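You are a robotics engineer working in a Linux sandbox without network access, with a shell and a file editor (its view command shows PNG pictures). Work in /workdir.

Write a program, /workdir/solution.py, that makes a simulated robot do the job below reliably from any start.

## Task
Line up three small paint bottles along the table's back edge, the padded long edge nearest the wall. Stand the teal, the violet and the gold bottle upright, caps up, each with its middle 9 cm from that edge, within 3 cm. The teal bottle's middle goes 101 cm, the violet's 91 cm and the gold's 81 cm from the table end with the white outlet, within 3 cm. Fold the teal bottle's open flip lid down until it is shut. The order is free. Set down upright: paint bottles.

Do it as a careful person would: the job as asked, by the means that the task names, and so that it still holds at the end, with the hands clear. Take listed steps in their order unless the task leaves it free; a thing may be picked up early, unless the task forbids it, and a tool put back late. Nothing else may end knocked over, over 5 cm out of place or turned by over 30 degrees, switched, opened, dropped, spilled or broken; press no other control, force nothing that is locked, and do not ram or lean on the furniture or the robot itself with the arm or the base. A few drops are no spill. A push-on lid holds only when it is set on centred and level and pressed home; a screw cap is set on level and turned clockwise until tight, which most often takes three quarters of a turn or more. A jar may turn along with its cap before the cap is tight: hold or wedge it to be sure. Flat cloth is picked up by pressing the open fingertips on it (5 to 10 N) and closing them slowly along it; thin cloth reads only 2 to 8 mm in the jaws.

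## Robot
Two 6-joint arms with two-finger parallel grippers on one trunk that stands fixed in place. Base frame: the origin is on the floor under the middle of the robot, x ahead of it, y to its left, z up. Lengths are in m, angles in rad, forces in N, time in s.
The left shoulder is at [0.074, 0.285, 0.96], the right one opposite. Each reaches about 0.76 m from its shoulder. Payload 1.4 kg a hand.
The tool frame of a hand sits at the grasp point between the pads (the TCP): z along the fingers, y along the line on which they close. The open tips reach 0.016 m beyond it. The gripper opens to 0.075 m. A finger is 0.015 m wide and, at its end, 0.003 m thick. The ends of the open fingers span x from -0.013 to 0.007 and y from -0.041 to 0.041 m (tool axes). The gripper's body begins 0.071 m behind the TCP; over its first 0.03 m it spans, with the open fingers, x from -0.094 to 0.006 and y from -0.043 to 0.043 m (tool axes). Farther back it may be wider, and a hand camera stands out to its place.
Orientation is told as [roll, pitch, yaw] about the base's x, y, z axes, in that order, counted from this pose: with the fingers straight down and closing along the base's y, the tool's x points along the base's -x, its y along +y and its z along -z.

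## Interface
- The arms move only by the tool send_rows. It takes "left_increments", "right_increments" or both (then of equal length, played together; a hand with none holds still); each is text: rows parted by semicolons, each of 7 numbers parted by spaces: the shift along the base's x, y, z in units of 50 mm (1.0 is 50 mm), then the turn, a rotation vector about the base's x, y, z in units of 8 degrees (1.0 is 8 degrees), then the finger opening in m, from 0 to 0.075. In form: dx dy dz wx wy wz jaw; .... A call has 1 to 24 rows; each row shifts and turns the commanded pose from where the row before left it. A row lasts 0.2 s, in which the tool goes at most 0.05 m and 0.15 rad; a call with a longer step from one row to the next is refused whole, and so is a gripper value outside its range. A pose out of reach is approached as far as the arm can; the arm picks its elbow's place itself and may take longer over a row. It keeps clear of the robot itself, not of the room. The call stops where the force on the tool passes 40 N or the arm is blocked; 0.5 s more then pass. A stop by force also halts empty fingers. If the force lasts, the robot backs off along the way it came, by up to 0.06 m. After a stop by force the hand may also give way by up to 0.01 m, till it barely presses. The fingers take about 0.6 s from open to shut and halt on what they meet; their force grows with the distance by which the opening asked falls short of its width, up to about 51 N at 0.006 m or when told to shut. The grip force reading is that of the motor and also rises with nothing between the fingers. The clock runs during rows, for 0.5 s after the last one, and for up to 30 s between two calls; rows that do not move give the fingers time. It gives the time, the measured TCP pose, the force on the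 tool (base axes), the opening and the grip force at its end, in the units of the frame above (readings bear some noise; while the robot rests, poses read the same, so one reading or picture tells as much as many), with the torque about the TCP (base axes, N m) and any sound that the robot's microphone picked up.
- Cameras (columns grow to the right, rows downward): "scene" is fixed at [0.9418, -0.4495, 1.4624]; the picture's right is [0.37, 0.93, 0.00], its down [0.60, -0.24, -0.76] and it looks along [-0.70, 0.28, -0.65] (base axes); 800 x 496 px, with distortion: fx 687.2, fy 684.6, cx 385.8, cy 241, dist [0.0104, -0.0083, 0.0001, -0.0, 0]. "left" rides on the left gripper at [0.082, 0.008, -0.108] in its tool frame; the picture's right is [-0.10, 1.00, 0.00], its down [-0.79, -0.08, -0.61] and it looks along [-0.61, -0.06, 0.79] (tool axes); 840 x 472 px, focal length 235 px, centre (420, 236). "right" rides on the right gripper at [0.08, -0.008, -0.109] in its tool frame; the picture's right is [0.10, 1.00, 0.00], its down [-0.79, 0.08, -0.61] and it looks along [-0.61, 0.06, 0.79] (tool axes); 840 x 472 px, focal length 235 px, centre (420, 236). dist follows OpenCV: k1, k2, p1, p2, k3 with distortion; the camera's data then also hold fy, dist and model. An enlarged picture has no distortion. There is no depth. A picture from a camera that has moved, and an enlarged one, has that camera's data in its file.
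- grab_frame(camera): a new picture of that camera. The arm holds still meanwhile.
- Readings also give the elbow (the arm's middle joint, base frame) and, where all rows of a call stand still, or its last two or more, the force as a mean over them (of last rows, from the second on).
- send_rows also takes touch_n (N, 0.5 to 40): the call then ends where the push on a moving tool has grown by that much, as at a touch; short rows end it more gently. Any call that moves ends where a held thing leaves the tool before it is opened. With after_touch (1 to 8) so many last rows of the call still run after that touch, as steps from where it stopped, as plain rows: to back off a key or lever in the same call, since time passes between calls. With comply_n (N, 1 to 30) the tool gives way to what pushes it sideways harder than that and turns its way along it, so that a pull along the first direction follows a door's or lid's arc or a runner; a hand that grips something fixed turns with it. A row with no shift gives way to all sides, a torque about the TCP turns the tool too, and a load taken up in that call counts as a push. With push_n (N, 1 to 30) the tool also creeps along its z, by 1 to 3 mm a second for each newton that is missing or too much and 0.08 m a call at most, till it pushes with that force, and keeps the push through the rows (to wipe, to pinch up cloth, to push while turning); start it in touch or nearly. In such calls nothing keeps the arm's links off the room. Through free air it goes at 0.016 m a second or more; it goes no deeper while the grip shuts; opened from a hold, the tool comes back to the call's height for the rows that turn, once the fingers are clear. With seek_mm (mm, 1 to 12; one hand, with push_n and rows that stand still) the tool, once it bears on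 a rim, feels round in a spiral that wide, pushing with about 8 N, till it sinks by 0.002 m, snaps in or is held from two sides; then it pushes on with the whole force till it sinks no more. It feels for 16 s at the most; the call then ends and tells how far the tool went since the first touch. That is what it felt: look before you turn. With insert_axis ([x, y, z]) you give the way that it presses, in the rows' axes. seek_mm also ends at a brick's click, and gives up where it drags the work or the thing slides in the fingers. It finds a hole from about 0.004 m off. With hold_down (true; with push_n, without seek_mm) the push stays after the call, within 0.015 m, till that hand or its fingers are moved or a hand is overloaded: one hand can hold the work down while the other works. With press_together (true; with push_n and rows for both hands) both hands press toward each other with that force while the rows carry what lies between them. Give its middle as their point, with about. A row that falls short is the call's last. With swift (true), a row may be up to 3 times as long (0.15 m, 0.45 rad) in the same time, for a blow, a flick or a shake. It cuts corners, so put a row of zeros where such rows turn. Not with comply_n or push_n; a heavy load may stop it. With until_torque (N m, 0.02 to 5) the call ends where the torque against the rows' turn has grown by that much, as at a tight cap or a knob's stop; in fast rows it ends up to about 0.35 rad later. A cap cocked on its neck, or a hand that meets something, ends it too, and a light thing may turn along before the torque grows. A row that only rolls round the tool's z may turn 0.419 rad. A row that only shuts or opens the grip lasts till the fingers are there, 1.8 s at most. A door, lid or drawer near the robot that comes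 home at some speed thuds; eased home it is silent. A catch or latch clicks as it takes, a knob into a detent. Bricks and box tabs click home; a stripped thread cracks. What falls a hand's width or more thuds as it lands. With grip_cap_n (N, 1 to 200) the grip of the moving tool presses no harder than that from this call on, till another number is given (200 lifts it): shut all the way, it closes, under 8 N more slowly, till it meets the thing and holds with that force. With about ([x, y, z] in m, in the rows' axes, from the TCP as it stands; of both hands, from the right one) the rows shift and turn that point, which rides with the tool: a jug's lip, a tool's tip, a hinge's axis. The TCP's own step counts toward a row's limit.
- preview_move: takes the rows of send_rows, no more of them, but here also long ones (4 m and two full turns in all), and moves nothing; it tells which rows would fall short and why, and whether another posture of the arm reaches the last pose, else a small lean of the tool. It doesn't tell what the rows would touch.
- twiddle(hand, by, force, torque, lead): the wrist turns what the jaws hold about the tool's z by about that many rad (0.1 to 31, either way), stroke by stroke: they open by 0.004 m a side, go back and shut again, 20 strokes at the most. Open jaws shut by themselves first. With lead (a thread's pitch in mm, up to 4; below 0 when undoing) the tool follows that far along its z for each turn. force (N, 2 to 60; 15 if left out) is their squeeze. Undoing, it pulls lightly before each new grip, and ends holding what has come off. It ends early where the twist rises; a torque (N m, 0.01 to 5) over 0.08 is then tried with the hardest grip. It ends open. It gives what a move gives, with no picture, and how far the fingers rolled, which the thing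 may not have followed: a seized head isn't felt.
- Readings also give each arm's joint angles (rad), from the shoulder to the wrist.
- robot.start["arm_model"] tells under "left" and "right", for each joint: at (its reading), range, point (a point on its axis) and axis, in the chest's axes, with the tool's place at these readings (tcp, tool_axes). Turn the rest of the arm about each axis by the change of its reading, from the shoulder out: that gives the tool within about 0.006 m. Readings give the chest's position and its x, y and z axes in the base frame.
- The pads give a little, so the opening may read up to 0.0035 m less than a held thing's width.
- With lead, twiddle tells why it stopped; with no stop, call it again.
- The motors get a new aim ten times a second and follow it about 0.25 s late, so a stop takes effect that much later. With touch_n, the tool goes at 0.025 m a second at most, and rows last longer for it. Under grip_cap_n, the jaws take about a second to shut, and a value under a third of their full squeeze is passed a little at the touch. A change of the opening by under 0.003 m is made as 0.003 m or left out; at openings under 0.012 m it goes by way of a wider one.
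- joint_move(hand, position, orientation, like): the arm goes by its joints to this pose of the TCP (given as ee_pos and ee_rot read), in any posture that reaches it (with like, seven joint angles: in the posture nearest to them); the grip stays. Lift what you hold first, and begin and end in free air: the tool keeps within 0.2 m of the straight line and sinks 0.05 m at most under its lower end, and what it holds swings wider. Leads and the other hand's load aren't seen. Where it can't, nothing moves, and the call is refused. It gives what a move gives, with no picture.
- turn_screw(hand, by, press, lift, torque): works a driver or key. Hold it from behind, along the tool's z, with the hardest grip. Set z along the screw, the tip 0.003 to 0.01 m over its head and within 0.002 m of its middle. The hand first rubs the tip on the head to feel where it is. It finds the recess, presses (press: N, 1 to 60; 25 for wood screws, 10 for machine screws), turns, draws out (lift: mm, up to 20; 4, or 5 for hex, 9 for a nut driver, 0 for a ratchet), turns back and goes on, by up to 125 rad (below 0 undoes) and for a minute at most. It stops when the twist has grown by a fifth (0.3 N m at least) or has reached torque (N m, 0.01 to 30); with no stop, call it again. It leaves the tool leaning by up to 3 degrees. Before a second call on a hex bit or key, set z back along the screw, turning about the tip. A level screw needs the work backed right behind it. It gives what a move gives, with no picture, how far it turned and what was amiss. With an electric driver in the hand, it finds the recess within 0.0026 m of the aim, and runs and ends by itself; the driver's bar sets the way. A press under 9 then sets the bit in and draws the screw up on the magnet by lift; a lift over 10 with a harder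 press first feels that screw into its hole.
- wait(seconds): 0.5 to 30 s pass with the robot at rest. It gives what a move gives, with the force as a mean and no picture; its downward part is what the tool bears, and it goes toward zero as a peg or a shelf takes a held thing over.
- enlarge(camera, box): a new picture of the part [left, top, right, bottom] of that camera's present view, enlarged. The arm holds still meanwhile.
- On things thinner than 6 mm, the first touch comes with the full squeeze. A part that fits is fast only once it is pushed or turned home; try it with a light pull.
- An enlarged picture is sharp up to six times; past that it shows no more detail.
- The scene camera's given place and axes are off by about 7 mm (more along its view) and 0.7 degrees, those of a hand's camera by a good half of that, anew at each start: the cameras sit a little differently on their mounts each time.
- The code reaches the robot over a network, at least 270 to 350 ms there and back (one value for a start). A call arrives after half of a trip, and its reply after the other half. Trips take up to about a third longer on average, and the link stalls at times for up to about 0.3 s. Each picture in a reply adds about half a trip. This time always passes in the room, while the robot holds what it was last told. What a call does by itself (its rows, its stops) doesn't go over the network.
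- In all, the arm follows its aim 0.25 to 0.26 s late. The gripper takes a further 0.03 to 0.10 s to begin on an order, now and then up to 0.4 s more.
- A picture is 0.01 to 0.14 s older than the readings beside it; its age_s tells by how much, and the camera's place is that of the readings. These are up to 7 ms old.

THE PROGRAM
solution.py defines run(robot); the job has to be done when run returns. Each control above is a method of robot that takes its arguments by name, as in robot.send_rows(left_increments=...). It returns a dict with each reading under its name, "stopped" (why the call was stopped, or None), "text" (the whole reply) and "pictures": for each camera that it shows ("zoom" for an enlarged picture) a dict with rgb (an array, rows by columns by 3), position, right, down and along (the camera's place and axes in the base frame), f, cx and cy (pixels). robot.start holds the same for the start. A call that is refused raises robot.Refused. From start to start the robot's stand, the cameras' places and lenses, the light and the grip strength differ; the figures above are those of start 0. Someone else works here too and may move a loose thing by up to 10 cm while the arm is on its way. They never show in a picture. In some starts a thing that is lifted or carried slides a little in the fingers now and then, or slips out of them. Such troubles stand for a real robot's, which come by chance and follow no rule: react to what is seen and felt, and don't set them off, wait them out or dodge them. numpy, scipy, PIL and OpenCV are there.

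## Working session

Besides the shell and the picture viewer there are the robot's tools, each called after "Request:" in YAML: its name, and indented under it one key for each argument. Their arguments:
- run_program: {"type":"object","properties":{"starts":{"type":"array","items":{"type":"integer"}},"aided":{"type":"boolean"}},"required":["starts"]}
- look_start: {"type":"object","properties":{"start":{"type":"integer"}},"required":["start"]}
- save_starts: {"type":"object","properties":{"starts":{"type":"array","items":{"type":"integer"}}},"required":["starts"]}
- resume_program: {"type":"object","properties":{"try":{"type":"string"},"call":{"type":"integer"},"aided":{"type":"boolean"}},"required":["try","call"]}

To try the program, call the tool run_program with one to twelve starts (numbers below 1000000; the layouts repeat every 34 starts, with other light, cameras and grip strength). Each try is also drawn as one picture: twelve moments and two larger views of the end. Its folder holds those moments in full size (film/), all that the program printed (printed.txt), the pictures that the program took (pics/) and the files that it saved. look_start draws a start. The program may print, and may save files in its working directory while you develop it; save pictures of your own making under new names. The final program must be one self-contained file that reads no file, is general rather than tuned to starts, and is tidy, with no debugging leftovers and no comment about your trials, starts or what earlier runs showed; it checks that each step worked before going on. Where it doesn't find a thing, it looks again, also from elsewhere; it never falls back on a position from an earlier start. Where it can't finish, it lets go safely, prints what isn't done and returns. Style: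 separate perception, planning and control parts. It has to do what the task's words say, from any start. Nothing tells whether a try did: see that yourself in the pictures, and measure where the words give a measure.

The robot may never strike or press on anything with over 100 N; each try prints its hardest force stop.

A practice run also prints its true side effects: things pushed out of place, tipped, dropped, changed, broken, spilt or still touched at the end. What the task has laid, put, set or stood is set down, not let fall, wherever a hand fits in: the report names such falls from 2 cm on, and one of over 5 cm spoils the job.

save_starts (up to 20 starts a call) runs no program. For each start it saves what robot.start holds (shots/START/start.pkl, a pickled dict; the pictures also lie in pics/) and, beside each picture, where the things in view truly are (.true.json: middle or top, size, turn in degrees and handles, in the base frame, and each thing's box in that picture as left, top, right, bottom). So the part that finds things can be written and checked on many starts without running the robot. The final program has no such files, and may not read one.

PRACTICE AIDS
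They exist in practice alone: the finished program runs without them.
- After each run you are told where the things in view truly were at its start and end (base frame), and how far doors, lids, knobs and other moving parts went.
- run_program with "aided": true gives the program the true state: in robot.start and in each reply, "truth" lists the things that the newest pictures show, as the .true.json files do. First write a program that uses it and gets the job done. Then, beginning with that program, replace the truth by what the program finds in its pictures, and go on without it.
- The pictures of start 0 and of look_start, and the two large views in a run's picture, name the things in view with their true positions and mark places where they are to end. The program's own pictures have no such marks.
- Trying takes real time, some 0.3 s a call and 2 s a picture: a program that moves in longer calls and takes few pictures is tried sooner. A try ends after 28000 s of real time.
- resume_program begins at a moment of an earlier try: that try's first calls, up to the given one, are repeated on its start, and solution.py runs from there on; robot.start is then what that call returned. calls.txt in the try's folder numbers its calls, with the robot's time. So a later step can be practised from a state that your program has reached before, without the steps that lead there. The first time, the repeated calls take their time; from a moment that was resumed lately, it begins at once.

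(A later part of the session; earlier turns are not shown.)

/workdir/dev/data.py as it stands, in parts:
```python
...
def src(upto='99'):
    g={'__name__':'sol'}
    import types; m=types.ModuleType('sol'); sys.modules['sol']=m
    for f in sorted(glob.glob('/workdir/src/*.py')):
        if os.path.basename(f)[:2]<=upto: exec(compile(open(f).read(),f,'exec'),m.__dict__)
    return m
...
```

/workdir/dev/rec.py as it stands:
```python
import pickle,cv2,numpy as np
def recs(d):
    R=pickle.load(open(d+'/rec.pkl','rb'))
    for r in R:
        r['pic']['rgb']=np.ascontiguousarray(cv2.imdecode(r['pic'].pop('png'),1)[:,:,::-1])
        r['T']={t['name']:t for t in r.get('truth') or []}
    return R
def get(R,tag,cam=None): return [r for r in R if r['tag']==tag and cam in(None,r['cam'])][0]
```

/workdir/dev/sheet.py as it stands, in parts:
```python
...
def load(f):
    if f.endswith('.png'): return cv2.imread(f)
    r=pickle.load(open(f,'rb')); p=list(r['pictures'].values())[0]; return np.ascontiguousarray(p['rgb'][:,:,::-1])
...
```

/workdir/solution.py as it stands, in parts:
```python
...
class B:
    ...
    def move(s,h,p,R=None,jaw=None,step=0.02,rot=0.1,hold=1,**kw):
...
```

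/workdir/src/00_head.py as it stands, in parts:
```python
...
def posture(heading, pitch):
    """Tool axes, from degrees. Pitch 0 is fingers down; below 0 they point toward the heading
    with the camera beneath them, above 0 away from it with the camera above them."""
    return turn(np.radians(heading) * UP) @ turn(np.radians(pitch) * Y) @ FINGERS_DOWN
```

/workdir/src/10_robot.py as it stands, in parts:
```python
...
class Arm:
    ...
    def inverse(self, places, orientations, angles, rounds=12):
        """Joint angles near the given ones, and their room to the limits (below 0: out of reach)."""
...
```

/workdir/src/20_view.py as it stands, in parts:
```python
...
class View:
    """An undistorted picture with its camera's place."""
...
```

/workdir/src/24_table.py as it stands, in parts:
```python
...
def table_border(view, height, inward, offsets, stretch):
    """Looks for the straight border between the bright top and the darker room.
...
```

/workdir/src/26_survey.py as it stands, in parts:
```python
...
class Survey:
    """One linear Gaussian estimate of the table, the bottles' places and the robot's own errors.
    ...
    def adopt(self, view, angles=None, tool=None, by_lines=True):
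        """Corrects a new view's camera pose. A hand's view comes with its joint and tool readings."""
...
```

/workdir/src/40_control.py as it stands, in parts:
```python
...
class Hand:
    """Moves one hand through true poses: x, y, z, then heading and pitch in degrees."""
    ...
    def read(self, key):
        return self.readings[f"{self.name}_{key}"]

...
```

```bash
cd /workdir; cat src/26_survey.py src/40_control.py; cat dev/e7.py dev/hook.py dev/data.py
```

```text
# =====================================================================================
# Perception: where the table is, and how the robot's readings are off
# =====================================================================================

class Survey:
    """One linear Gaussian estimate of the table, the bottles' places and the robot's own errors.

    The motors' readings are off by an unknown angle at each joint, and each camera by an unknown
    shift on its mount. Seeing the same things from several postures brings these to light.
    """

    def __init__(self, arms):
        self.arms = arms
        priors = {"table": ([0.75], [0.04]), "edge": ([0.0], [1.0]), "end": ([0.0], [2.0]),
                  "scene shift": ([0] * 3, [0.006] * 3), "scene turn": ([0] * 3, np.radians([0.5] * 3))}
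        for hand in HANDS:
            priors[hand + " joints"] = [0] * 6, np.radians([1.2, 3.0, 4.0, 5.0, 2.5, 3.5])
            priors[hand + " mount"] = [0] * 3, [0.0045, 0.0025, 0.0045]
        priors.update({colour: ([0, 0], [1.0, 1.0]) for colour in FROM_END})
        ends = np.cumsum([len(mean) for mean, _ in priors.values()])
        self.slots = {name: slice(end - len(priors[name][0]), end) for name, end in zip(priors, ends)}
        self.state = np.concatenate([mean for mean, _ in priors.values()]).astype(float)
        self.doubt = np.diag(np.concatenate([spread for _, spread in priors.values()]) ** 2)
        for hand, arm in arms.items():      # the fingertips are off by millimetres only
            self.observe(self.rows(hand + " joints", arm.jacobian(arm.home[None])[0, :3]), 0, 0.008 ** 2)

    def __getitem__(self, name):
        value = self.state[self.slots[name]]
        return value[0] if len(value) == 1 else value.copy()

    def rows(self, name, block):
        block = np.atleast_2d(block)
        rows = np.zeros((len(block), len(self.state)))
        rows[:, self.slots[name]] = block
        return rows

    def observe(self, rows, value, noise):
        """Takes in that rows @ state is value, unless that is too far from what is known."""
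        noise = noise * np.eye(len(rows)) if np.isscalar(noise) else noise
        surprise = value - rows @ self.state
        weight = np.linalg.inv(rows @ self.doubt @ rows.T + noise)
        if surprise @ weight @ surprise > 9 + 2 * len(rows):
            return False
        gain = self.doubt @ rows.T @ weight
        self.state = self.state + gain @ surprise
        self.doubt = self.doubt - gain @ rows @ self.doubt
        self.doubt = (self.doubt + self.doubt.T) / 2
        return True

    def forget(self, name):
        slot = self.slots[name]
        self.doubt[slot, :] = self.doubt[:, slot] = 0
        self.doubt[slot, slot] = np.eye(slot.stop - slot.start)

    def tool_error(self, hand, angles):
        """True minus read pose of the tool at these joint readings: shift and turn vector."""
        return self.arms[hand].jacobian(angles) @ self[hand + " joints"]

    def adopt(self, view, angles=None, tool=None, by_lines=True):
        """Corrects a new view's camera pose. A hand's view comes with its joint and tool readings."""
        view.read_origin = view.origin
        if view.hand:
            place, axes = tool
            slope = self.arms[view.hand].jacobian(angles[None], view.origin[None])[0]
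            view.shift_rows = self.rows(view.hand + " joints", slope[:3]) + self.rows(view.hand + " mount", axes)
            turn_rows, play = self.rows(view.hand + " joints", slope[3:]), np.radians(0.7)
        else:
            view.shift_rows = self.rows("scene shift", np.eye(3))
            turn_rows, play = self.rows("scene turn", np.eye(3)), np.radians(0.3)
        correction = turn(turn_rows @ self.state)
        read_axes, view.axes = view.axes, correction @ view.axes
        if by_lines:
            spread = np.sqrt(np.diag(turn_rows @ self.doubt @ turn_rows.T).max() + play ** 2)
            rest, information = view.misalignment(spread)
            correction = turn(rest) @ correction
            view.axes = correction @ read_axes
            noise = np.linalg.inv(information - 0.9 * np.eye(3) / spread ** 2) + play ** 2 * np.eye(3)
            self.observe(turn_rows, turn_vector(correction), noise)
        if view.hand:
            view.mount, view.tool_axes = (view.read_origin - place) @ axes, correction @ axes
        return self.locate(view)

    def locate(self, view):
        """Puts the view's camera where the newest estimate has it."""
        view.origin = view.read_origin + view.shift_rows @ self.state
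        return view

    def tool_place(self, view):
        return view.origin - view.tool_axes @ (view.mount + self[view.hand + " mount"])

    def see_fingertip(self, view, tip, pixel):
        """tip, in the tool's frame, shows at this pixel."""
        across = np.linalg.svd((view.rays(pixel) @ view.tool_axes)[None])[2][1:]
        self.observe(self.rows(view.hand + " mount", across), across @ (tip - view.mount), 0.0007 ** 2)

    def see_border(self, view, name, inward, offset):
        """The table's edge or end shows at this offset along inward, on the table as now known."""
        slant = (offset - view.origin @ inward) / (self["table"] - view.origin[2])
        rows = (self.rows(name, inward.sum()) - self.rows("table", slant) - (inward - slant * UP) @ view.shift_rows)
        value = offset + (rows - self.rows(name, inward.sum())) @ self.state
        noise = 0.003 ** 2 + (0.005 * (view.origin[2] - self["table"]) * (1 + slant ** 2)) ** 2
        return self.observe(rows, value, noise)

    def see_bottle(self, view, bottle):
        """Takes in a bottle at rest, and gives it back as the corrected camera now has it."""
        sight = bottle.middle - view.origin
        distance = np.linalg.norm(sight)
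        blur = distance / view.focal[0]
        noise = (0.0025 ** 2 + (0.006 * distance) ** 2) * np.eye(3) + np.outer(sight, sight) * (30 * blur) ** 2
        rows = self.rows(bottle.colour, np.eye(3)[:, :2]) + self.rows("table", UP[:, None]) - view.shift_rows
        value = view.read_origin + sight - rest_height(bottle.axis) * UP
        if not self.observe(rows, value, noise):
            self.forget(bottle.colour)
            self.observe(rows, value, noise)
        return replace(bottle, middle=self.locate(view).origin + sight)


# =====================================================================================
# Control
# =====================================================================================

ROW_SHIFT, ROW_TURN, MOST_ROWS = 0.05, np.radians(8), 24
BRISK, STEADY, GENTLE = 0.03, 0.016, 0.008      # m a row
STIFFNESS = np.array([80.0, 80.0, 80.0, 10.0, 10.0, 10.0])      # N m a rad, of each joint


class Trouble(Exception):
    """A step didn't work as meant."""


class Hand:
    """Moves one hand through true poses: x, y, z, then heading and pitch in degrees."""

    def __init__(self, name, robot, survey):
        self.name, self.robot, self.survey = name, robot, survey
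        self.arm = survey.arms[name]
        self.readings = robot.start
        self.jaw = min(self.read("grip_width"), WIDEST)
        self.heading = 0.0      # tells the heading's whole turns

    def read(self, key):
        return self.readings[f"{self.name}_{key}"]

    @property
    def angles(self):
        return np.array(self.read("joint angles"))[JOINTS]

    @property
    def read_tool(self):
        axes = Rotation.from_euler("xyz", self.read("ee_rot")).as_matrix() @ FINGERS_DOWN
        return np.array(self.read("ee_pos")), axes

    @property
    def true_angles(self):
        return self.angles + self.survey[self.name + " joints"]

    @property
    def pose(self):
        place, axes = self.read_tool
        error = self.survey.tool_error(self.name, self.angles[None])[0]
        axes = turn(error[3:]) @ axes
        heading = self.heading + wrap(heading_of(axes[:, 1]) - 90 - self.heading)
        pitch = np.degrees(np.arctan2(-axes[:, 2] @ level(heading), -axes[2, 2]))
        return np.r_[place + error[:3], heading, pitch]

    def send(self, shifts, turns, **options):
        """Plays the steps as rows; says whether they all ran."""
        rows = np.hstack([shifts / ROW_SHIFT, turns / ROW_TURN, np.full((len(shifts), 1), self.jaw)])
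        for part in np.array_split(rows, -(-len(rows) // MOST_ROWS)):
            text = ";".join(" ".join(f"{number:.5f}" for number in row) for row in part)
            self.readings = self.robot.send_rows(**{self.name + "_increments": text}, **options)
            if self.readings["stopped"]:
                return False
        return True

    def steps_through(self, poses, speed):
        """Steps that take the read pose from where it is through the readings that go with the poses."""
        path = [self.pose]
        for pose in poses:
            change = pose - path[-1]
            count = max(np.linalg.norm(change[:3]) / speed, np.hypot(*change[3:]) / min(6.5, 400 * speed), 1)
            path.extend(np.linspace(path[-1], pose, int(np.ceil(count)) + 1)[1:])
        angles, places, orientations = self.true_angles[None], [], []
        for pose in path:
            axes = posture(*pose[3:])
            angles, _ = self.arm.inverse(pose[None, :3], axes[None], angles)
            error = self.survey.tool_error(self.name, angles - self.survey[self.name + " joints"])[0]
            places.append(pose[:3] - error[:3])
            orientations.append(turn(-error[3:]) @ axes)
        place, axes = self.read_tool
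        fade = np.clip(1 - np.arange(len(path)) / min(4, len(path) - 1), 0, 1)[:, None]
        places = places + fade * (place - places[0])
        orientations = turn(fade * turn_vector(axes @ orientations[0].T)) @ np.array(orientations)
        turns = turn_vector(orientations[1:] @ orientations[:-1].transpose(0, 2, 1))
        parts = np.int32(np.linalg.norm(turns, axis=1) / 0.14) + 1
        return (np.repeat(steps / parts[:, None], parts, axis=0) for steps in (np.diff(places, axis=0), turns))

    def move(self, poses, speed=BRISK, jaw=None, **options):
        """Goes through the poses; says whether it got to the last one unhindered."""
        poses = np.atleast_2d(poses)
        self.jaw = self.jaw if jaw is None else jaw
        start = self.pose
        done = self.send(*self.steps_through(poses, speed), **options)
        self.heading = poses[-1, 3] if done else (start[3] + poses[-1, 3]) / 2
        return done and np.linalg.norm(self.pose[:3] - poses[-1, :3]) < 0.025

    def settle(self, pose, within=0.002):
        """Makes up for what the soft joints have left of the way to the pose."""
        for _ in range(2):
            if np.linalg.norm(self.pose[:3] - pose[:3]) > within:
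                self.move(pose, GENTLE)

    def set_jaw(self, jaw):
        self.jaw = jaw
        self.send(np.zeros((3, 3)), np.zeros((3, 3)))

    @property
    def holds_bottle(self):
        return abs(self.read("grip_width") - (2 * RADIUS - 0.0015)) < 0.0035
def run(robot):
    st=robot.start; arms={h:Arm(st['arm_model'][h],np.array(st['chest position'])) for h in HANDS}
    sv=Survey(arms); H={h:Hand(h,robot,sv) for h in HANDS}
    def look(h): return sv.adopt(View(robot.grab_frame(camera=h)['pictures'][h],h),H[h].angles,H[h].read_tool)
    E=[]
    for h in HANDS:
        v=sv.adopt(View(st['pictures'][h],h),H[h].angles,H[h].read_tool)
        E.append(table_border(v,0.76,X,np.arange(0.1,0.5,0.001),v.origin[1]+np.arange(-0.3,0.3,0.004))[0])
    e=np.mean(E); print(e)
    def go(h,*P):
        ok=H[h].move(np.array(P,float)); print(h,P[-1],ok,H[h].pose,H[h].angles); look(h)
    go('right',(0.26,-0.12,1.0,0,-12)); go('right',(0.28,-0.3,1.1,0,-28))
    go('left',(0.26,0.1,1.1,0,-28)); go('left',(0.24,0.28,1.05,0,-22))
    robot.grab_frame(camera='scene')
    go('left',(e-0.11,0.47,1.06,0,-25)); go('left',(e-0.12,0.62,1.04,0,-22)); go('left',(e-0.12,0.75,1.0,0,-18)); go('left',(e-0.12,0.74,1.0,25,-25))
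    H['left'].move(np.array([(e-0.12,0.62,1.04,0,-22),(e-0.11,0.47,1.06,0,-25),(0.24,0.28,1.05,0,-22)]))
    go('right',(0.24,-0.33,1.07,0,-25),(e-0.11,-0.47,1.06,0,-25)); go('right',(e-0.12,-0.62,1.04,0,-22)); go('right',(e-0.12,-0.75,1.0,0,-18))


# ---- dev only ----
import pickle as _pk, sys as _sys, traceback as _tb
class _Rec:
    def __init__(s, robot):
        s.r = robot; s.start = robot.start; s.Refused = robot.Refused; s.f = open('calls.pkl', 'wb'); s.n = 0; s.truth = {}
        s.save('start', {}, robot.start)
    def save(s, name, kw, r):
        r = dict(r); P = {}
        for c, p in (r.get('pictures') or {}).items():
            p = dict(p); p['png'] = cv2.imencode('.png', p.pop('rgb')[:, :, ::-1])[1]; P[c] = p
        r['pictures'] = P; _pk.dump((name, kw, r), s.f); s.f.flush()
        s.truth.update({t['name']: t for t in r.get('truth') or []})
    def __getattr__(s, name):
        def call(**kw):
            s.n += 1
            try: r = getattr(s.r, name)(**kw)
            except s.Refused as e:
                print('#%d REFUSED' % s.n, name, e); _pk.dump((name, kw, str(e)), s.f); raise
            s.save(name, kw, r)
            if r.get('stopped') or r.get('heard'): print('#%d' % s.n, name, 'stopped:', r.get('stopped'), 'heard:', r.get('heard'))
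            return r
        return call
_run = run
def run(robot):
    global REC
    so = _sys.stdout; _sys.stdout = open('log.txt', 'w', buffering=1)
    np.set_printoptions(precision=3, suppress=True, linewidth=200)
    try:
        REC = _Rec(robot); _run(REC)
    except Exception:
        print(_tb.format_exc()); so.write('EXC ' + _tb.format_exc()[-300:])
    finally: _sys.stdout = so
"""dev: cached views with truth"""
import sys,os,pickle,json,glob,numpy as np,cv2
sys.path.insert(0,'/workdir/dev')
from rec import recs
from sheet import sheet
np.set_printoptions(precision=3,suppress=True,linewidth=200)
def src(upto='99'):
    g={'__name__':'sol'}
    import types; m=types.ModuleType('sol'); sys.modules['sol']=m
    for f in sorted(glob.glob('/workdir/src/*.py')):
        if os.path.basename(f)[:2]<=upto: exec(compile(open(f).read(),f,'exec'),m.__dict__)
    return m
def truth_axis(T,n):
    if n+' paint bottle' not in T: return None
    t=T[n+' paint bottle']; c=np.array(t['centre'])
    if n+' bottle cap' not in T: return None
    d=np.array(T[n+' bottle cap']['centre'])-c
    if not 0.04<np.linalg.norm(d)<0.047: return None
    if t['tilt']>=88 and abs(c[2]-0.7785)<0.002:
        y=np.radians(t['yaw']+90); e=np.array([np.cos(y),np.sin(y),0])
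        if e@d>0.043: d=e
    if t['tilt']==0: d=np.array([0,0,1.])
    return c,d/np.linalg.norm(d)
def old():
    out=[]
    for s in (0,2,4,5,6,7):
        T={}
        for r in recs('/workdir/runs/008_start%d'%s):
            T={**T,**r['T']}; out.append(dict(start=s,tag=r['tag'],cam=r['cam'],pic=r['pic'],st=r['st'],T=r['T'],TT=T))
    return out
def shots():
    out=[]
    for s in range(34):
        st=pickle.load(open('/workdir/shots/%d/start.pkl'%s,'rb')); TT={}; o=[]
        for c in ('scene','left','right'):
            T=json.load(open('/workdir/shots/%d/pics/000_%s.true.json'%(s,c))); T=T if isinstance(T,list) else T['things']
            T={t['name']:t for t in T}; TT.update(T); o.append(dict(start=s,tag='start',cam=c,pic=st['pictures'][c],st=st,T=T,TT=TT))
        out+=o
    return out
def draw_bottle(S,v,im,c,ax,k=1,o=(0,0),col=(0,0,255),top=0.103):
    e1=S.unit(np.cross(ax,[0.3,0.2,0.9])); e2=np.cross(ax,e1); t=np.linspace(0,2*np.pi,40)
    for h,r in((0.0,.0155),(S.LABEL_SPAN[0],.0165),(S.LABEL_SPAN[1],.0165),(S.SHOULDER,.0165),(.084,.013),(top,.013)):
        P=c+ax*(h-.048)+r*(np.cos(t)[:,None]*e1+np.sin(t)[:,None]*e2)
        vis=(((v.origin-P)*(P-c-ax*(h-.048))).sum(1)>0)|(h==top and (v.origin-c)@ax>top-.048)
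        uv=(v.project(P)+.5-o)*k-.5
        for i in range(39):
            if vis[i]: cv2.line(im,tuple(np.int32(uv[i]*16)),tuple(np.int32(uv[i+1]*16)),col,1,cv2.LINE_AA,4)
def crop(S,v,im,c,ax,size=300,pad=1.3,**kw):
    uv=v.project(np.array([c-.05*ax,c+.058*ax])); m=uv.mean(0); r=max(np.abs(uv-m).max(),0.03*v.focal[0]/np.linalg.norm(c-v.origin))*pad+4
    k=size/(2*r); o=m+.5-r
    out=cv2.warpAffine(im,np.array([[k,0,(.5-o[0])*k-.5],[0,k,(.5-o[1])*k-.5]]),(size,size),flags=cv2.INTER_LINEAR)
    draw_bottle(S,v,out,c,ax,k,o,**kw); return out
def calls(d):
    f=open('/workdir/runs/%s/calls.pkl'%d if not d.startswith(('/','runs')) else d+'/calls.pkl','rb'); out=[]
    while True:
        try: n,kw,r=pickle.load(f)
        except EOFError: return out
        if isinstance(r,dict):
            for p in r['pictures'].values(): p['rgb']=np.ascontiguousarray(cv2.imdecode(p.pop('png'),1)[:,:,::-1])
        out.append((n,kw,r))
class End(BaseException): pass
class Replay:
    class Refused(Exception): pass
    def __init__(s,d): s.C=calls(d); s.start=s.C[0][2]; s.n=0; s.truth={t['name']:t for t in s.start.get('truth') or []}
    def __getattr__(s,name):
        def call(**kw):
            s.n+=1
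            if s.n>=len(s.C): raise End('end of record')
            n,k,r=s.C[s.n]
            if n!=name or set(k)-{'touch_n'}!=set(kw)-{'touch_n'} or k.get('camera')!=kw.get('camera'): raise End('diverged at %d: %s %s vs %s %s'%(s.n,n,list(k),name,list(kw)))
            if isinstance(r,str): raise s.Refused(r)
            s.truth.update({t['name']:t for t in r.get('truth') or []})
            return r
        return call
```

View /workdir/start0/pics/000_scene.png

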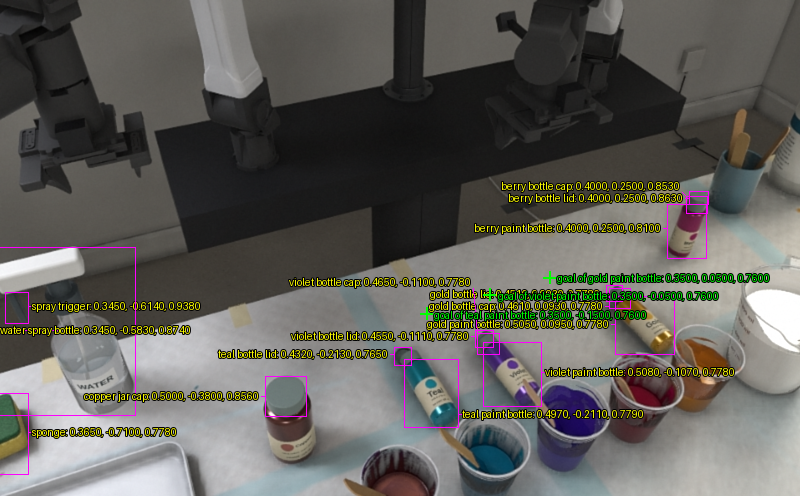

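```bash
cd /workdir; cat dev/lib0.py | head -90; echo ------; cat dev/e6.py; cat dev/sheet.py
```

```text
import numpy as np, pickle, time
from scipy.spatial.transform import Rotation as Rot
np.set_printoptions(precision=4,suppress=True,linewidth=200)
R0=np.diag([-1.,1,-1])
def rv(v): return Rot.from_rotvec(v).as_matrix()
def rpy(r): return Rot.from_euler('xyz',r).as_matrix()@R0
def lg(R): return Rot.from_matrix(R).as_rotvec()
def ori(yaw,pitch): return rv([0,0,np.radians(yaw)])@rv([0,np.radians(pitch),0])@R0
class B:
    def __init__(s,robot):
        s.r=robot; s.st=robot.start; s.truth={}; s.upd(robot.start); s.jaw={h:robot.start[h+'_grip_width'] for h in('left','right')}; s.n=0; s.log=[]
    def upd(s,r):
        s.st={**s.st,**r}
        tr=r.get('truth') or []
        if isinstance(tr,dict): tr=tr.get('things',[])
        for t in tr: s.truth[t['name']]=t
        return r
    def pose(s,h): return np.array(s.st[h+'_ee_pos']),rpy(s.st[h+'_ee_rot'])
    def move(s,h,p,R=None,jaw=None,step=0.02,rot=0.1,hold=1,**kw):
        p0,Rc=s.pose(h); R=Rc if R is None else R
        if jaw is not None: s.jaw[h]=min(jaw,0.075)
        d=np.array(p)-p0; w=lg(R@Rc.T)
        n=int(max(1,np.ceil(np.linalg.norm(d)/step),np.ceil(np.linalg.norm(w)/rot)))
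        rows=[np.r_[d/n/0.05,np.degrees(w)/n/8,min(s.jaw[h],0.075)]]*n+[np.r_[np.zeros(6),min(s.jaw[h],0.075)]]*hold
        for i in range(0,len(rows),24):
            r=s.upd(s.r.send_rows(**{h+'_increments':';'.join(' '.join('%.5f'%x for x in row) for row in rows[i:i+24])},**kw))
            if r['stopped']: break
        p1,R1=s.pose(h)
        print('t=%.1f'%r['clock'],h,'to',np.array(p),'err mm',((p1-p)*1e3).round(1),'deg',np.degrees(lg(R1@R.T)).round(1),'F',r[h+'_force'],'w',r[h+'_grip_width'],r[h+'_grasp_force'],'stop',r['stopped'],list(r['pictures']))
        return r
    def goto(s,h,p,R=None,**kw):
        s.move(h,p,R,**kw); return s.move(h,p,R,**kw)
    def pic(s,c,tag='',box=None):
        r=s.upd(s.r.enlarge(camera=c,box=box) if box else s.r.grab_frame(camera=c))
        s.log.append((tag,c,r)); pickle.dump(r,open('p%02d_%s_%s.pkl'%(s.n,c,tag),'wb')); s.n+=1
        return r
    def show(s,*names):
        for n in names: print('   ',n,{k:v for k,v in s.truth.get(n,{}).items() if k in('centre','tilt','yaw','now','pivot','axis')})
------
import sys
def run(robot):
    out=open('log.txt','w',buffering=1)
    so=sys.stdout; sys.stdout=out
    try: run2(robot)
    finally: sys.stdout=so
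def run2(robot):
    b=B(robot); b.jaw['right']=0.0; b.jaw['left']=0.008
    piv=np.array([ 0.404,-0.091,0.862]); u=np.array([0.361,-0.9326,0]); off=np.array([0.014,0.010,-0.017])
    yaw=np.degrees(np.arctan2(u[1],u[0])); R=ori(yaw,-70); tip=np.array([0.007,0.0,0.016]); Z=np.array([0,0,1.])
    def at(d,h): return piv+u*d+Z*h-R@tip-off
    def look(t):
        b.pic('right',t,[300,40,560,260]); b.pic('left',t,[250,0,590,240]); b.show('teal bottle lid','teal paint bottle')
    P=at(0.036,0.013); cmd=np.zeros(3)
    for k in range(12):
        p,_=b.pose('left'); e=P-p; e[2]=0
        r=b.move('left',p-Z*0.008+e*2,None,step=0.004,hold=3); print(r['text'].split('chest axes')[1][70:],[k for k in r if k not in robot.start],r.get('left_mean force'),'xy',((b.pose('left')[0]-P)*1e3).round(1))
        b.pic('left','d',[250,0,590,240]); b.show('teal bottle lid','teal paint bottle')
        if b.truth['teal bottle lid']['now']<1: print(r['text']); break
    look('e')
import sys,pickle,cv2,numpy as np,glob
def load(f):
    if f.endswith('.png'): return cv2.imread(f)
    r=pickle.load(open(f,'rb')); p=list(r['pictures'].values())[0]; return np.ascontiguousarray(p['rgb'][:,:,::-1])
def sheet(ims,out,cols=2,w=840,h=None,labels=None):
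    h=h or int(w*472/840); T=[]
    for i,im in enumerate(ims):
        k=min(w/im.shape[1],h/im.shape[0]); m=cv2.resize(im,None,fx=k,fy=k,interpolation=cv2.INTER_AREA if k<1 else cv2.INTER_CUBIC)
        t=np.zeros((h,w,3),np.uint8); t[:m.shape[0],:m.shape[1]]=m[:h,:w]
        if labels: cv2.putText(t,labels[i],(4,16),0,0.5,(0,255,255),1)
        T.append(t)
    while len(T)%cols: T.append(np.zeros((h,w,3),np.uint8))
    cv2.imwrite(out,np.vstack([np.hstack(T[i:i+cols]) for i in range(0,len(T),cols)]))
if __name__=='__main__':
    out,cols,w=sys.argv[1],int(sys.argv[2]),int(sys.argv[3]); fs=sys.argv[4:]
    sheet([load(f) for f in fs],out,cols,w,labels=[f.split('/')[-1] for f in fs])
```

```bash
cd /workdir; cat > /tmp/r1.py <<'E'
import sys; sys.path.insert(0,'/workdir/dev')
from data import *
S=src('40')
st=pickle.load(open('/workdir/shots/0/start.pkl','rb'))
arm=S.Arm(st['arm_model']['left'],np.array(st['chest position']))
print(arm.limits, arm.home, arm.pivots, arm.axes)
def ik(p):
    a,room=arm.inverse(np.array([p[:3]]),S.posture(*p[3:])[None],arm.home[None].copy(),rounds=60)
    return room[0],a[0]
for e in (0.26,0.31):
  for p in [(0.26,0.1,1.08,0,-32),(0.24,0.28,1.05,0,-25),(e-.11,.45,1.08,20,-33),(e-.11,.45,1.08,0,-38),(e-.12,.6,1.06,35,-32),(e-.12,.6,1.06,0,-40),(e-.12,.72,1.0,45,-30),(e-.12,.72,1.0,0,-35),(e-.12,.75,1.0,60,-32),(e-.12,.8,1.0,60,-45),(e-.12,.8,1.0,30,-45)]:
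    r,a=ik(p); print(np.array(p),'%.2f'%r,a)
E
python /tmp/r1.py; python - <<'E'
import json
T=json.load(open('/workdir/shots/0/pics/000_left.true.json')); T=T if isinstance(T,list) else T['things']
for t in T: print({k:v for k,v in t.items() if k!='box'})
E
```

```text
[[-2.583  3.019]
 [-1.536  2.059]
 [ 0.035  3.054]
 [-1.536  1.536]
 [ 0.035  3.107]
 [-2.059  2.059]] [0.812 0.378 1.488 1.27  1.564 0.81 ] [[0.06  0.3   0.919]
 [0.074 0.285 0.96 ]
 [0.141 0.215 1.205]
 [0.314 0.032 1.192]
 [0.342 0.003 1.118]
 [0.314 0.031 1.082]] [[ 0.     0.    -1.   ]
 [ 0.726  0.688  0.   ]
 [ 0.726  0.688  0.   ]
 [ 0.726  0.688  0.   ]
 [ 0.688 -0.726  0.005]
 [ 0.001  0.009  1.   ]]
[  0.26   0.1    1.08   0.   -32.  ] 0.19 [ 0.93  -0.119  1.56   1.344  2.01   0.849]
[  0.24   0.28   1.05   0.   -25.  ] 0.24 [ 0.133 -0.526  1.938  1.297  1.627  0.121]
[  0.15   0.45   1.08  20.   -33.  ] 0.07 [-1.279 -0.515  1.819  1.467  1.119 -0.844]
[  0.15   0.45   1.08   0.   -38.  ] -1.00 [-1.424 -0.404  1.76   1.536  0.916 -1.385]
[  0.14   0.6    1.06  35.   -32.  ] 0.33 [-1.43  -0.069  1.603  1.204  1.173 -0.737]
[  0.14   0.6    1.06   0.   -40.  ] -1.00 [-1.548  0.136  1.401  1.536  0.873 -1.541]
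[  0.14   0.72   1.    45.   -30.  ] 0.53 [-1.447  0.345  1.367  1.002  1.258 -0.594]
[  0.14   0.72   1.     0.   -35.  ] 0.00 [-1.522  0.617  0.954  1.536  0.961 -1.511]
[  0.14   0.75   1.    60.   -32.  ] 0.63 [-1.437  0.395  1.319  0.904  1.368 -0.335]
[  0.14   0.8    1.    60.   -45.  ] 0.94 [-1.485  0.408  1.398  0.599  1.267 -0.319]
[  0.14   0.8    1.    30.   -45.  ] 0.52 [-1.56   0.623  1.027  1.019  0.917 -0.874]
[  0.26   0.1    1.08   0.   -32.  ] 0.19 [ 0.93  -0.119  1.56   1.344  2.01   0.849]
[  0.24   0.28   1.05   0.   -25.  ] 0.24 [ 0.133 -0.526  1.938  1.297  1.627  0.121]
[  0.2    0.45   1.08  20.   -33.  ] 0.22 [-0.973 -0.474  1.817  1.314  1.247 -0.543]
[  0.2    0.45   1.08   0.   -38.  ] 0.10 [-1.122 -0.413  1.789  1.439  0.983 -1.022]
[  0.19   0.6    1.06  35.   -32.  ] 0.40 [-1.255 -0.044  1.587  1.135  1.247 -0.568]
[  0.19   0.6    1.06   0.   -40.  ] 0.09 [-1.384  0.116  1.429  1.442  0.887 -1.329]
[  0.19   0.72   1.    45.   -30.  ] 0.56 [-1.323  0.375  1.331  0.976  1.312 -0.477]
[  0.19   0.72   1.     0.   -35.  ] 0.08 [-1.404  0.614  0.961  1.451  0.97  -1.368]
[  0.19   0.75   1.    60.   -32.  ] 0.64 [-1.319  0.431  1.269  0.899  1.428 -0.232]
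[  0.19   0.8    1.    60.   -45.  ] 0.95 [-1.37   0.433  1.368  0.582  1.345 -0.232]
[  0.19   0.8    1.    30.   -45.  ] 0.60 [-1.451  0.615  1.051  0.935  0.97  -0.756]
{'name': 'teal paint bottle', 'centre': [0.497, -0.211, 0.779], 'size': [0.033, 0.033, 0.096], 'yaw': 92.0, 'tilt': 89, 'foot_top_z': [0.762, 0.796]}
{'name': 'padded table back', 'top': [0.335, -0.05, 0.762], 'size': [0.72, 0.12], 'yaw': 90.0}
{'name': 'teal bottle lid', 'centre': [0.432, -0.213, 0.765], 'handles': [[0.417, -0.213, 0.764]], 'moves': 'turns', 'axis': [0.04, -1.0, 0.0], 'pivot': [0.445, -0.212, 0.766], 'now': 87.5, 'shut_open': [0.0, 150.0]}
{'name': 'violet paint bottle', 'centre': [0.508, -0.107, 0.778], 'size': [0.033, 0.033, 0.096], 'yaw': 94.0, 'tilt': 90, 'foot_top_z': [0.761, 0.795]}
{'name': 'gold paint bottle', 'centre': [0.505, 0.095, 0.778], 'size': [0.033, 0.033, 0.096], 'yaw': 92.0, 'tilt': 90, 'foot_top_z': [0.761, 0.795]}
{'name': 'spray trigger', 'centre': [0.345, -0.614, 0.938], 'handles': [[0.345, -0.617, 0.934]], 'moves': 'turns', 'axis': [1.0, 0.0, 0.0], 'pivot': [0.345, -0.613, 0.965], 'now': -0.0, 'shut_open': [0.0, 20.0]}
{'name': 'water spray bottle', 'centre': [0.345, -0.583, 0.874], 'size': [0.091, 0.066, 0.225], 'yaw': 90.0, 'tilt': 0, 'foot_top_z': [0.762, 0.987]}
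{'name': 'gold bottle lid', 'centre': [0.451, 0.093, 0.778], 'handles': [[0.45, 0.093, 0.792]], 'moves': 'turns', 'axis': [0.04, -1.0, 0.0], 'pivot': [0.453, 0.093, 0.764], 'now': 0.0, 'shut_open': [0.0, 150.0]}
{'name': 'gold bottle cap', 'centre': [0.461, 0.093, 0.778], 'size': [0.026, 0.026, 0.015], 'yaw': 92.0, 'tilt': 90, 'foot_top_z': [0.765, 0.791]}
{'name': 'berry bottle lid', 'centre': [0.4, 0.25, 0.863], 'handles': [[0.414, 0.25, 0.865]], 'moves': 'turns', 'axis': [0.0, -1.0, 0.0], 'pivot': [0.387, 0.25, 0.861], 'now': -0.0, 'shut_open': [0.0, 150.0]}
{'name': 'berry bottle cap', 'centre': [0.4, 0.25, 0.853], 'size': [0.026, 0.026, 0.015], 'yaw': 90.0, 'tilt': 0, 'foot_top_z': [0.846, 0.861]}
{'name': 'violet bottle lid', 'centre': [0.455, -0.111, 0.778], 'handles': [[0.454, -0.111, 0.792]], 'moves': 'turns', 'axis': [0.08, -1.0, 0.0], 'pivot': [0.457, -0.111, 0.764], 'now': 0.0, 'shut_open': [0.0, 150.0]}
{'name': 'berry paint bottle', 'centre': [0.4, 0.25, 0.81], 'size': [0.033, 0.033, 0.096], 'yaw': 90.0, 'tilt': 0, 'foot_top_z': [0.762, 0.857]}
{'name': 'violet bottle cap', 'centre': [0.465, -0.11, 0.778], 'size': [0.026, 0.026, 0.015], 'yaw': 94.0, 'tilt': 90, 'foot_top_z': [0.765, 0.791]}
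{'name': 'sponge', 'centre': [0.365, -0.71, 0.778], 'corners': [[0.328, -0.671, 0.765], [0.343, -0.759, 0.765], [0.402, -0.749, 0.765], [0.387, -0.661, 0.779]], 'top_z': 0.794}
{'name': 'copper jar cap', 'centre': [0.5, -0.38, 0.856], 'size': [0.042, 0.042, 0.015], 'yaw': 90.0, 'tilt': 0, 'foot_top_z': [0.848, 0.863]}
```

View /workdir/shots/0/pics/000_left.png

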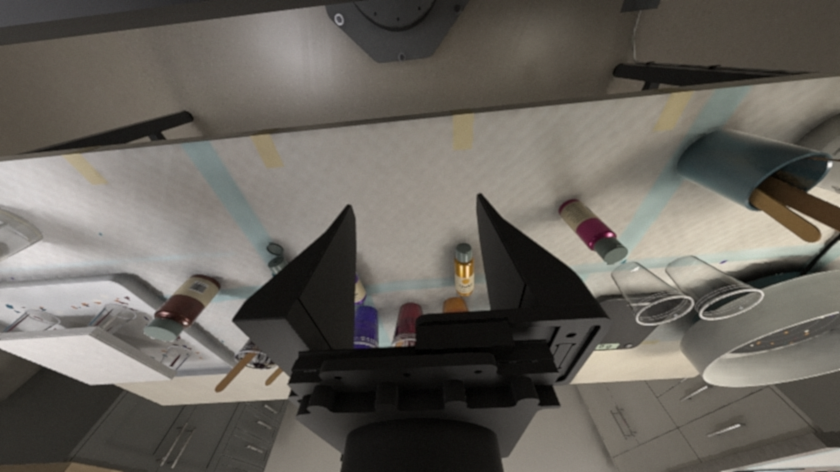

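```bash
cd /workdir; cat > dev/e7.py <<'E'
def run(robot):
    st=robot.start; arms={h:Arm(st['arm_model'][h],np.array(st['chest position'])) for h in HANDS}
    sv=Survey(arms); H={h:Hand(h,robot,sv) for h in HANDS}
    def look(h): return sv.adopt(View(robot.grab_frame(camera=h)['pictures'][h],h),H[h].angles,H[h].read_tool)
    E=[]
    for h in HANDS:
        v=sv.adopt(View(st['pictures'][h],h),H[h].angles,H[h].read_tool)
        b=table_border(v,0.76,X,np.arange(0.1,0.5,0.001),v.origin[1]+np.arange(-0.3,0.3,0.004))
        if b: E.append(b[0])
    e=np.mean(E); print(e,E)
    def go(h,*P):
        ok=H[h].move(np.array(P,float)); print(h,P[-1],ok,H[h].pose,H[h].angles); look(h)
    go('right',(0.26,-0.12,1.0,0,-14)); go('right',(0.28,-0.3,1.08,0,-28))
    go('left',(0.26,0.1,1.06,0,-30)); go('left',(0.24,0.28,1.05,0,-25))
    robot.grab_frame(camera='scene')
    sweep=np.array([(e-0.11,0.45,1.07,25,-33),(e-0.12,0.6,1.05,35,-30),(e-0.12,0.72,1.0,40,-26),(e-0.12,0.8,0.98,45,-24)])
    for p in sweep: go('left',p)
    H['left'].move(np.vstack([sweep[-2::-1],(0.24,0.28,1.05,0,-25)]))
    m=np.array([1,-1,1,-1,1])
    go('right',(0.24,-0.33,1.07,0,-27),sweep[0]*m)
    for p in sweep[1:]: go('right',p*m)
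E
cat src/*.py dev/e7.py dev/hook.py > solution.py; python -c "import ast;ast.parse(open('solution.py').read())"
cat > /tmp/r1.py <<'E'
import sys; sys.path.insert(0,'/workdir/dev')
from data import *
S=src('40')
st=pickle.load(open('/workdir/shots/0/start.pkl','rb'))
arm=S.Arm(st['arm_model']['left'],np.array(st['chest position']))
def ik(p):
    a,room=arm.inverse(np.array([p[:3]]),S.posture(*p[3:])[None],arm.home[None].copy(),rounds=60)
    return room[0],a[0]
for e in (0.26,0.31):
  for p in [(0.26,0.12,1.0,0,-14),(0.28,0.3,1.08,0,-28),(0.26,0.1,1.06,0,-30),(0.24,0.33,1.07,0,-27),(e-0.11,0.45,1.07,25,-33),(e-0.12,0.6,1.05,35,-30),(e-0.12,0.72,1.0,40,-26),(e-0.12,0.8,0.98,45,-24)]:
    r,a=ik(p); print(np.array(p),'%.2f'%r,a)
E
python /tmp/r1.py
python - <<'E'
import pickle,json,numpy as np
for s in range(34):
    st=pickle.load(open('/workdir/shots/%d/start.pkl'%s,'rb'))
    T=json.load(open('/workdir/shots/%d/pics/000_left.true.json'%s)); T=T if isinstance(T,list) else T['things']
    T={t['name']:t for t in T}
    print(s,T['padded table back']['top'][:2],np.round(st['left_ee_pos'],2),np.round(st['right_ee_pos'],2),end=' | ' if s%2==0 else '\n')
E
```

```text
[  0.26   0.12   1.     0.   -14.  ] 0.31 [ 0.727 -0.053  1.781  1.23   1.732  0.712]
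[  0.28   0.3    1.08   0.   -28.  ] 0.25 [ 0.    -0.395  1.759  1.289  1.571  0.   ]
[  0.26   0.1    1.06   0.   -30.  ] 0.25 [ 0.912 -0.125  1.639  1.287  1.977  0.841]
[  0.24   0.33   1.07   0.   -27.  ] 0.20 [-0.206 -0.518  1.856  1.341  1.478 -0.184]
[  0.15   0.45   1.07  25.   -33.  ] 0.14 [-1.257 -0.557  1.887  1.396  1.161 -0.733]
[  0.14   0.6    1.05  35.   -30.  ] 0.34 [-1.415 -0.056  1.623  1.194  1.202 -0.732]
[  0.14   0.72   1.    40.   -26.  ] 0.40 [-1.435  0.419  1.244  1.131  1.272 -0.684]
[  0.14   0.8    0.98  45.   -24.  ] 0.16 [-1.445  0.893  0.537  1.374  1.319 -0.617]
[  0.26   0.12   1.     0.   -14.  ] 0.31 [ 0.727 -0.053  1.781  1.23   1.732  0.712]
[  0.28   0.3    1.08   0.   -28.  ] 0.25 [ 0.    -0.395  1.759  1.289  1.571  0.   ]
[  0.26   0.1    1.06   0.   -30.  ] 0.25 [ 0.912 -0.125  1.639  1.287  1.977  0.841]
[  0.24   0.33   1.07   0.   -27.  ] 0.20 [-0.206 -0.518  1.856  1.341  1.478 -0.184]
[  0.2    0.45   1.07  25.   -33.  ] 0.28 [-0.948 -0.507  1.881  1.253  1.301 -0.44 ]
[  0.19   0.6    1.05  35.   -30.  ] 0.40 [-1.243 -0.026  1.601  1.131  1.271 -0.566]
[  0.19   0.72   1.    40.   -26.  ] 0.42 [-1.315  0.453  1.198  1.111  1.315 -0.567]
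[  0.19   0.8    0.98  45.   -24.  ] 0.04 [-1.345  1.045  0.24   1.494  1.353 -0.519]
0 [0.335, -0.05] [0.27 0.03 0.95] [ 0.21 -0.51  1.  ] | 1 [0.385, 0.0] [0.31 0.12 0.95] [ 0.35 -0.17  0.95]
2 [0.335, 0.0] [0.27 0.05 0.95] [ 0.34 -0.21  0.95] | 3 [0.335, -0.05] [0.27 0.04 0.95] [ 0.35 -0.27  0.95]
4 [0.385, 0.0] [0.32 0.08 0.95] [ 0.33 -0.22  0.95] | 5 [0.335, 0.0] [0.26 0.09 1.01] [ 0.24 -0.49  0.99]
6 [0.335, -0.05] [0.26 0.07 0.98] [ 0.29 -0.27  0.95] | 7 [0.385, 0.0] [0.26 0.08 0.99] [ 0.35 -0.19  0.95]
8 [0.335, 0.0] [0.27 0.07 0.99] [ 0.33 -0.22  0.95] | 9 [0.335, -0.05] [0.27 0.05 0.95] [ 0.32 -0.23  0.95]
10 [0.385, 0.0] [0.27 0.07 1.01] [ 0.35 -0.18  0.95] | 11 [0.335, 0.0] [0.32 0.08 0.95] [ 0.24 -0.49  1.01]
12 [0.335, -0.05] [0.27 0.04 0.95] [ 0.31 -0.24  1.03] | 13 [0.385, 0.0] [0.26 0.07 0.97] [ 0.32 -0.23  0.99]
14 [0.335, 0.0] [0.27 0.04 0.95] [ 0.24 -0.49  1.01] | 15 [0.335, -0.05] [0.27 0.06 0.99] [ 0.31 -0.25  1.03]
16 [0.385, 0.0] [0.25 0.1  1.02] [ 0.28 -0.19  1.03] | 17 [0.335, 0.0] [0.26 0.07 1.  ] [ 0.27 -0.19  1.02]
18 [0.385, 0.0] [0.32 0.08 0.95] [ 0.24 -0.49  0.99] | 19 [0.335, 0.0] [0.32 0.08 0.95] [ 0.31 -0.24  0.95]
20 [0.385, 0.0] [0.31 0.12 0.97] [ 0.35 -0.19  0.95] | 21 [0.335, 0.0] [0.32 0.08 0.95] [ 0.24 -0.49  0.98]
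22 [0.385, 0.0] [0.26 0.09 1.01] [ 0.32 -0.23  0.98] | 23 [0.335, 0.0] [0.31 0.12 0.99] [ 0.34 -0.2   0.95]
24 [0.385, 0.0] [0.33 0.07 0.95] [ 0.34 -0.2   0.97] | 25 [0.335, 0.0] [0.33 0.07 0.95] [ 0.24 -0.49  1.02]
26 [0.335, 0.0] [0.31 0.11 0.98] [ 0.32 -0.23  1.01] | 27 [0.335, 0.0] [0.27 0.05 0.95] [ 0.35 -0.19  0.95]
28 [0.335, 0.0] [0.32 0.09 0.95] [ 0.36 -0.26  0.95] | 29 [0.335, 0.0] [0.32 0.09 0.95] [ 0.34 -0.2   0.95]
30 [0.335, 0.0] [0.26 0.1  1.02] [ 0.29 -0.17  1.02] | 31 [0.335, 0.0] [0.32 0.08 0.95] [ 0.32 -0.23  0.95]
32 [0.335, 0.0] [0.27 0.05 0.98] [ 0.24 -0.49  1.  ] | 33 [0.335, 0.0] [0.32 0.09 0.95] [ 0.24 -0.49  0.99]
```

```bash
cd /workdir; sed -i 's/(e-0.12,0.8,0.98,45,-24)/(e-0.12,0.78,0.98,50,-27)/' dev/e7.py; cat src/*.py dev/e7.py dev/hook.py > solution.py
```

```text
(no output)
```

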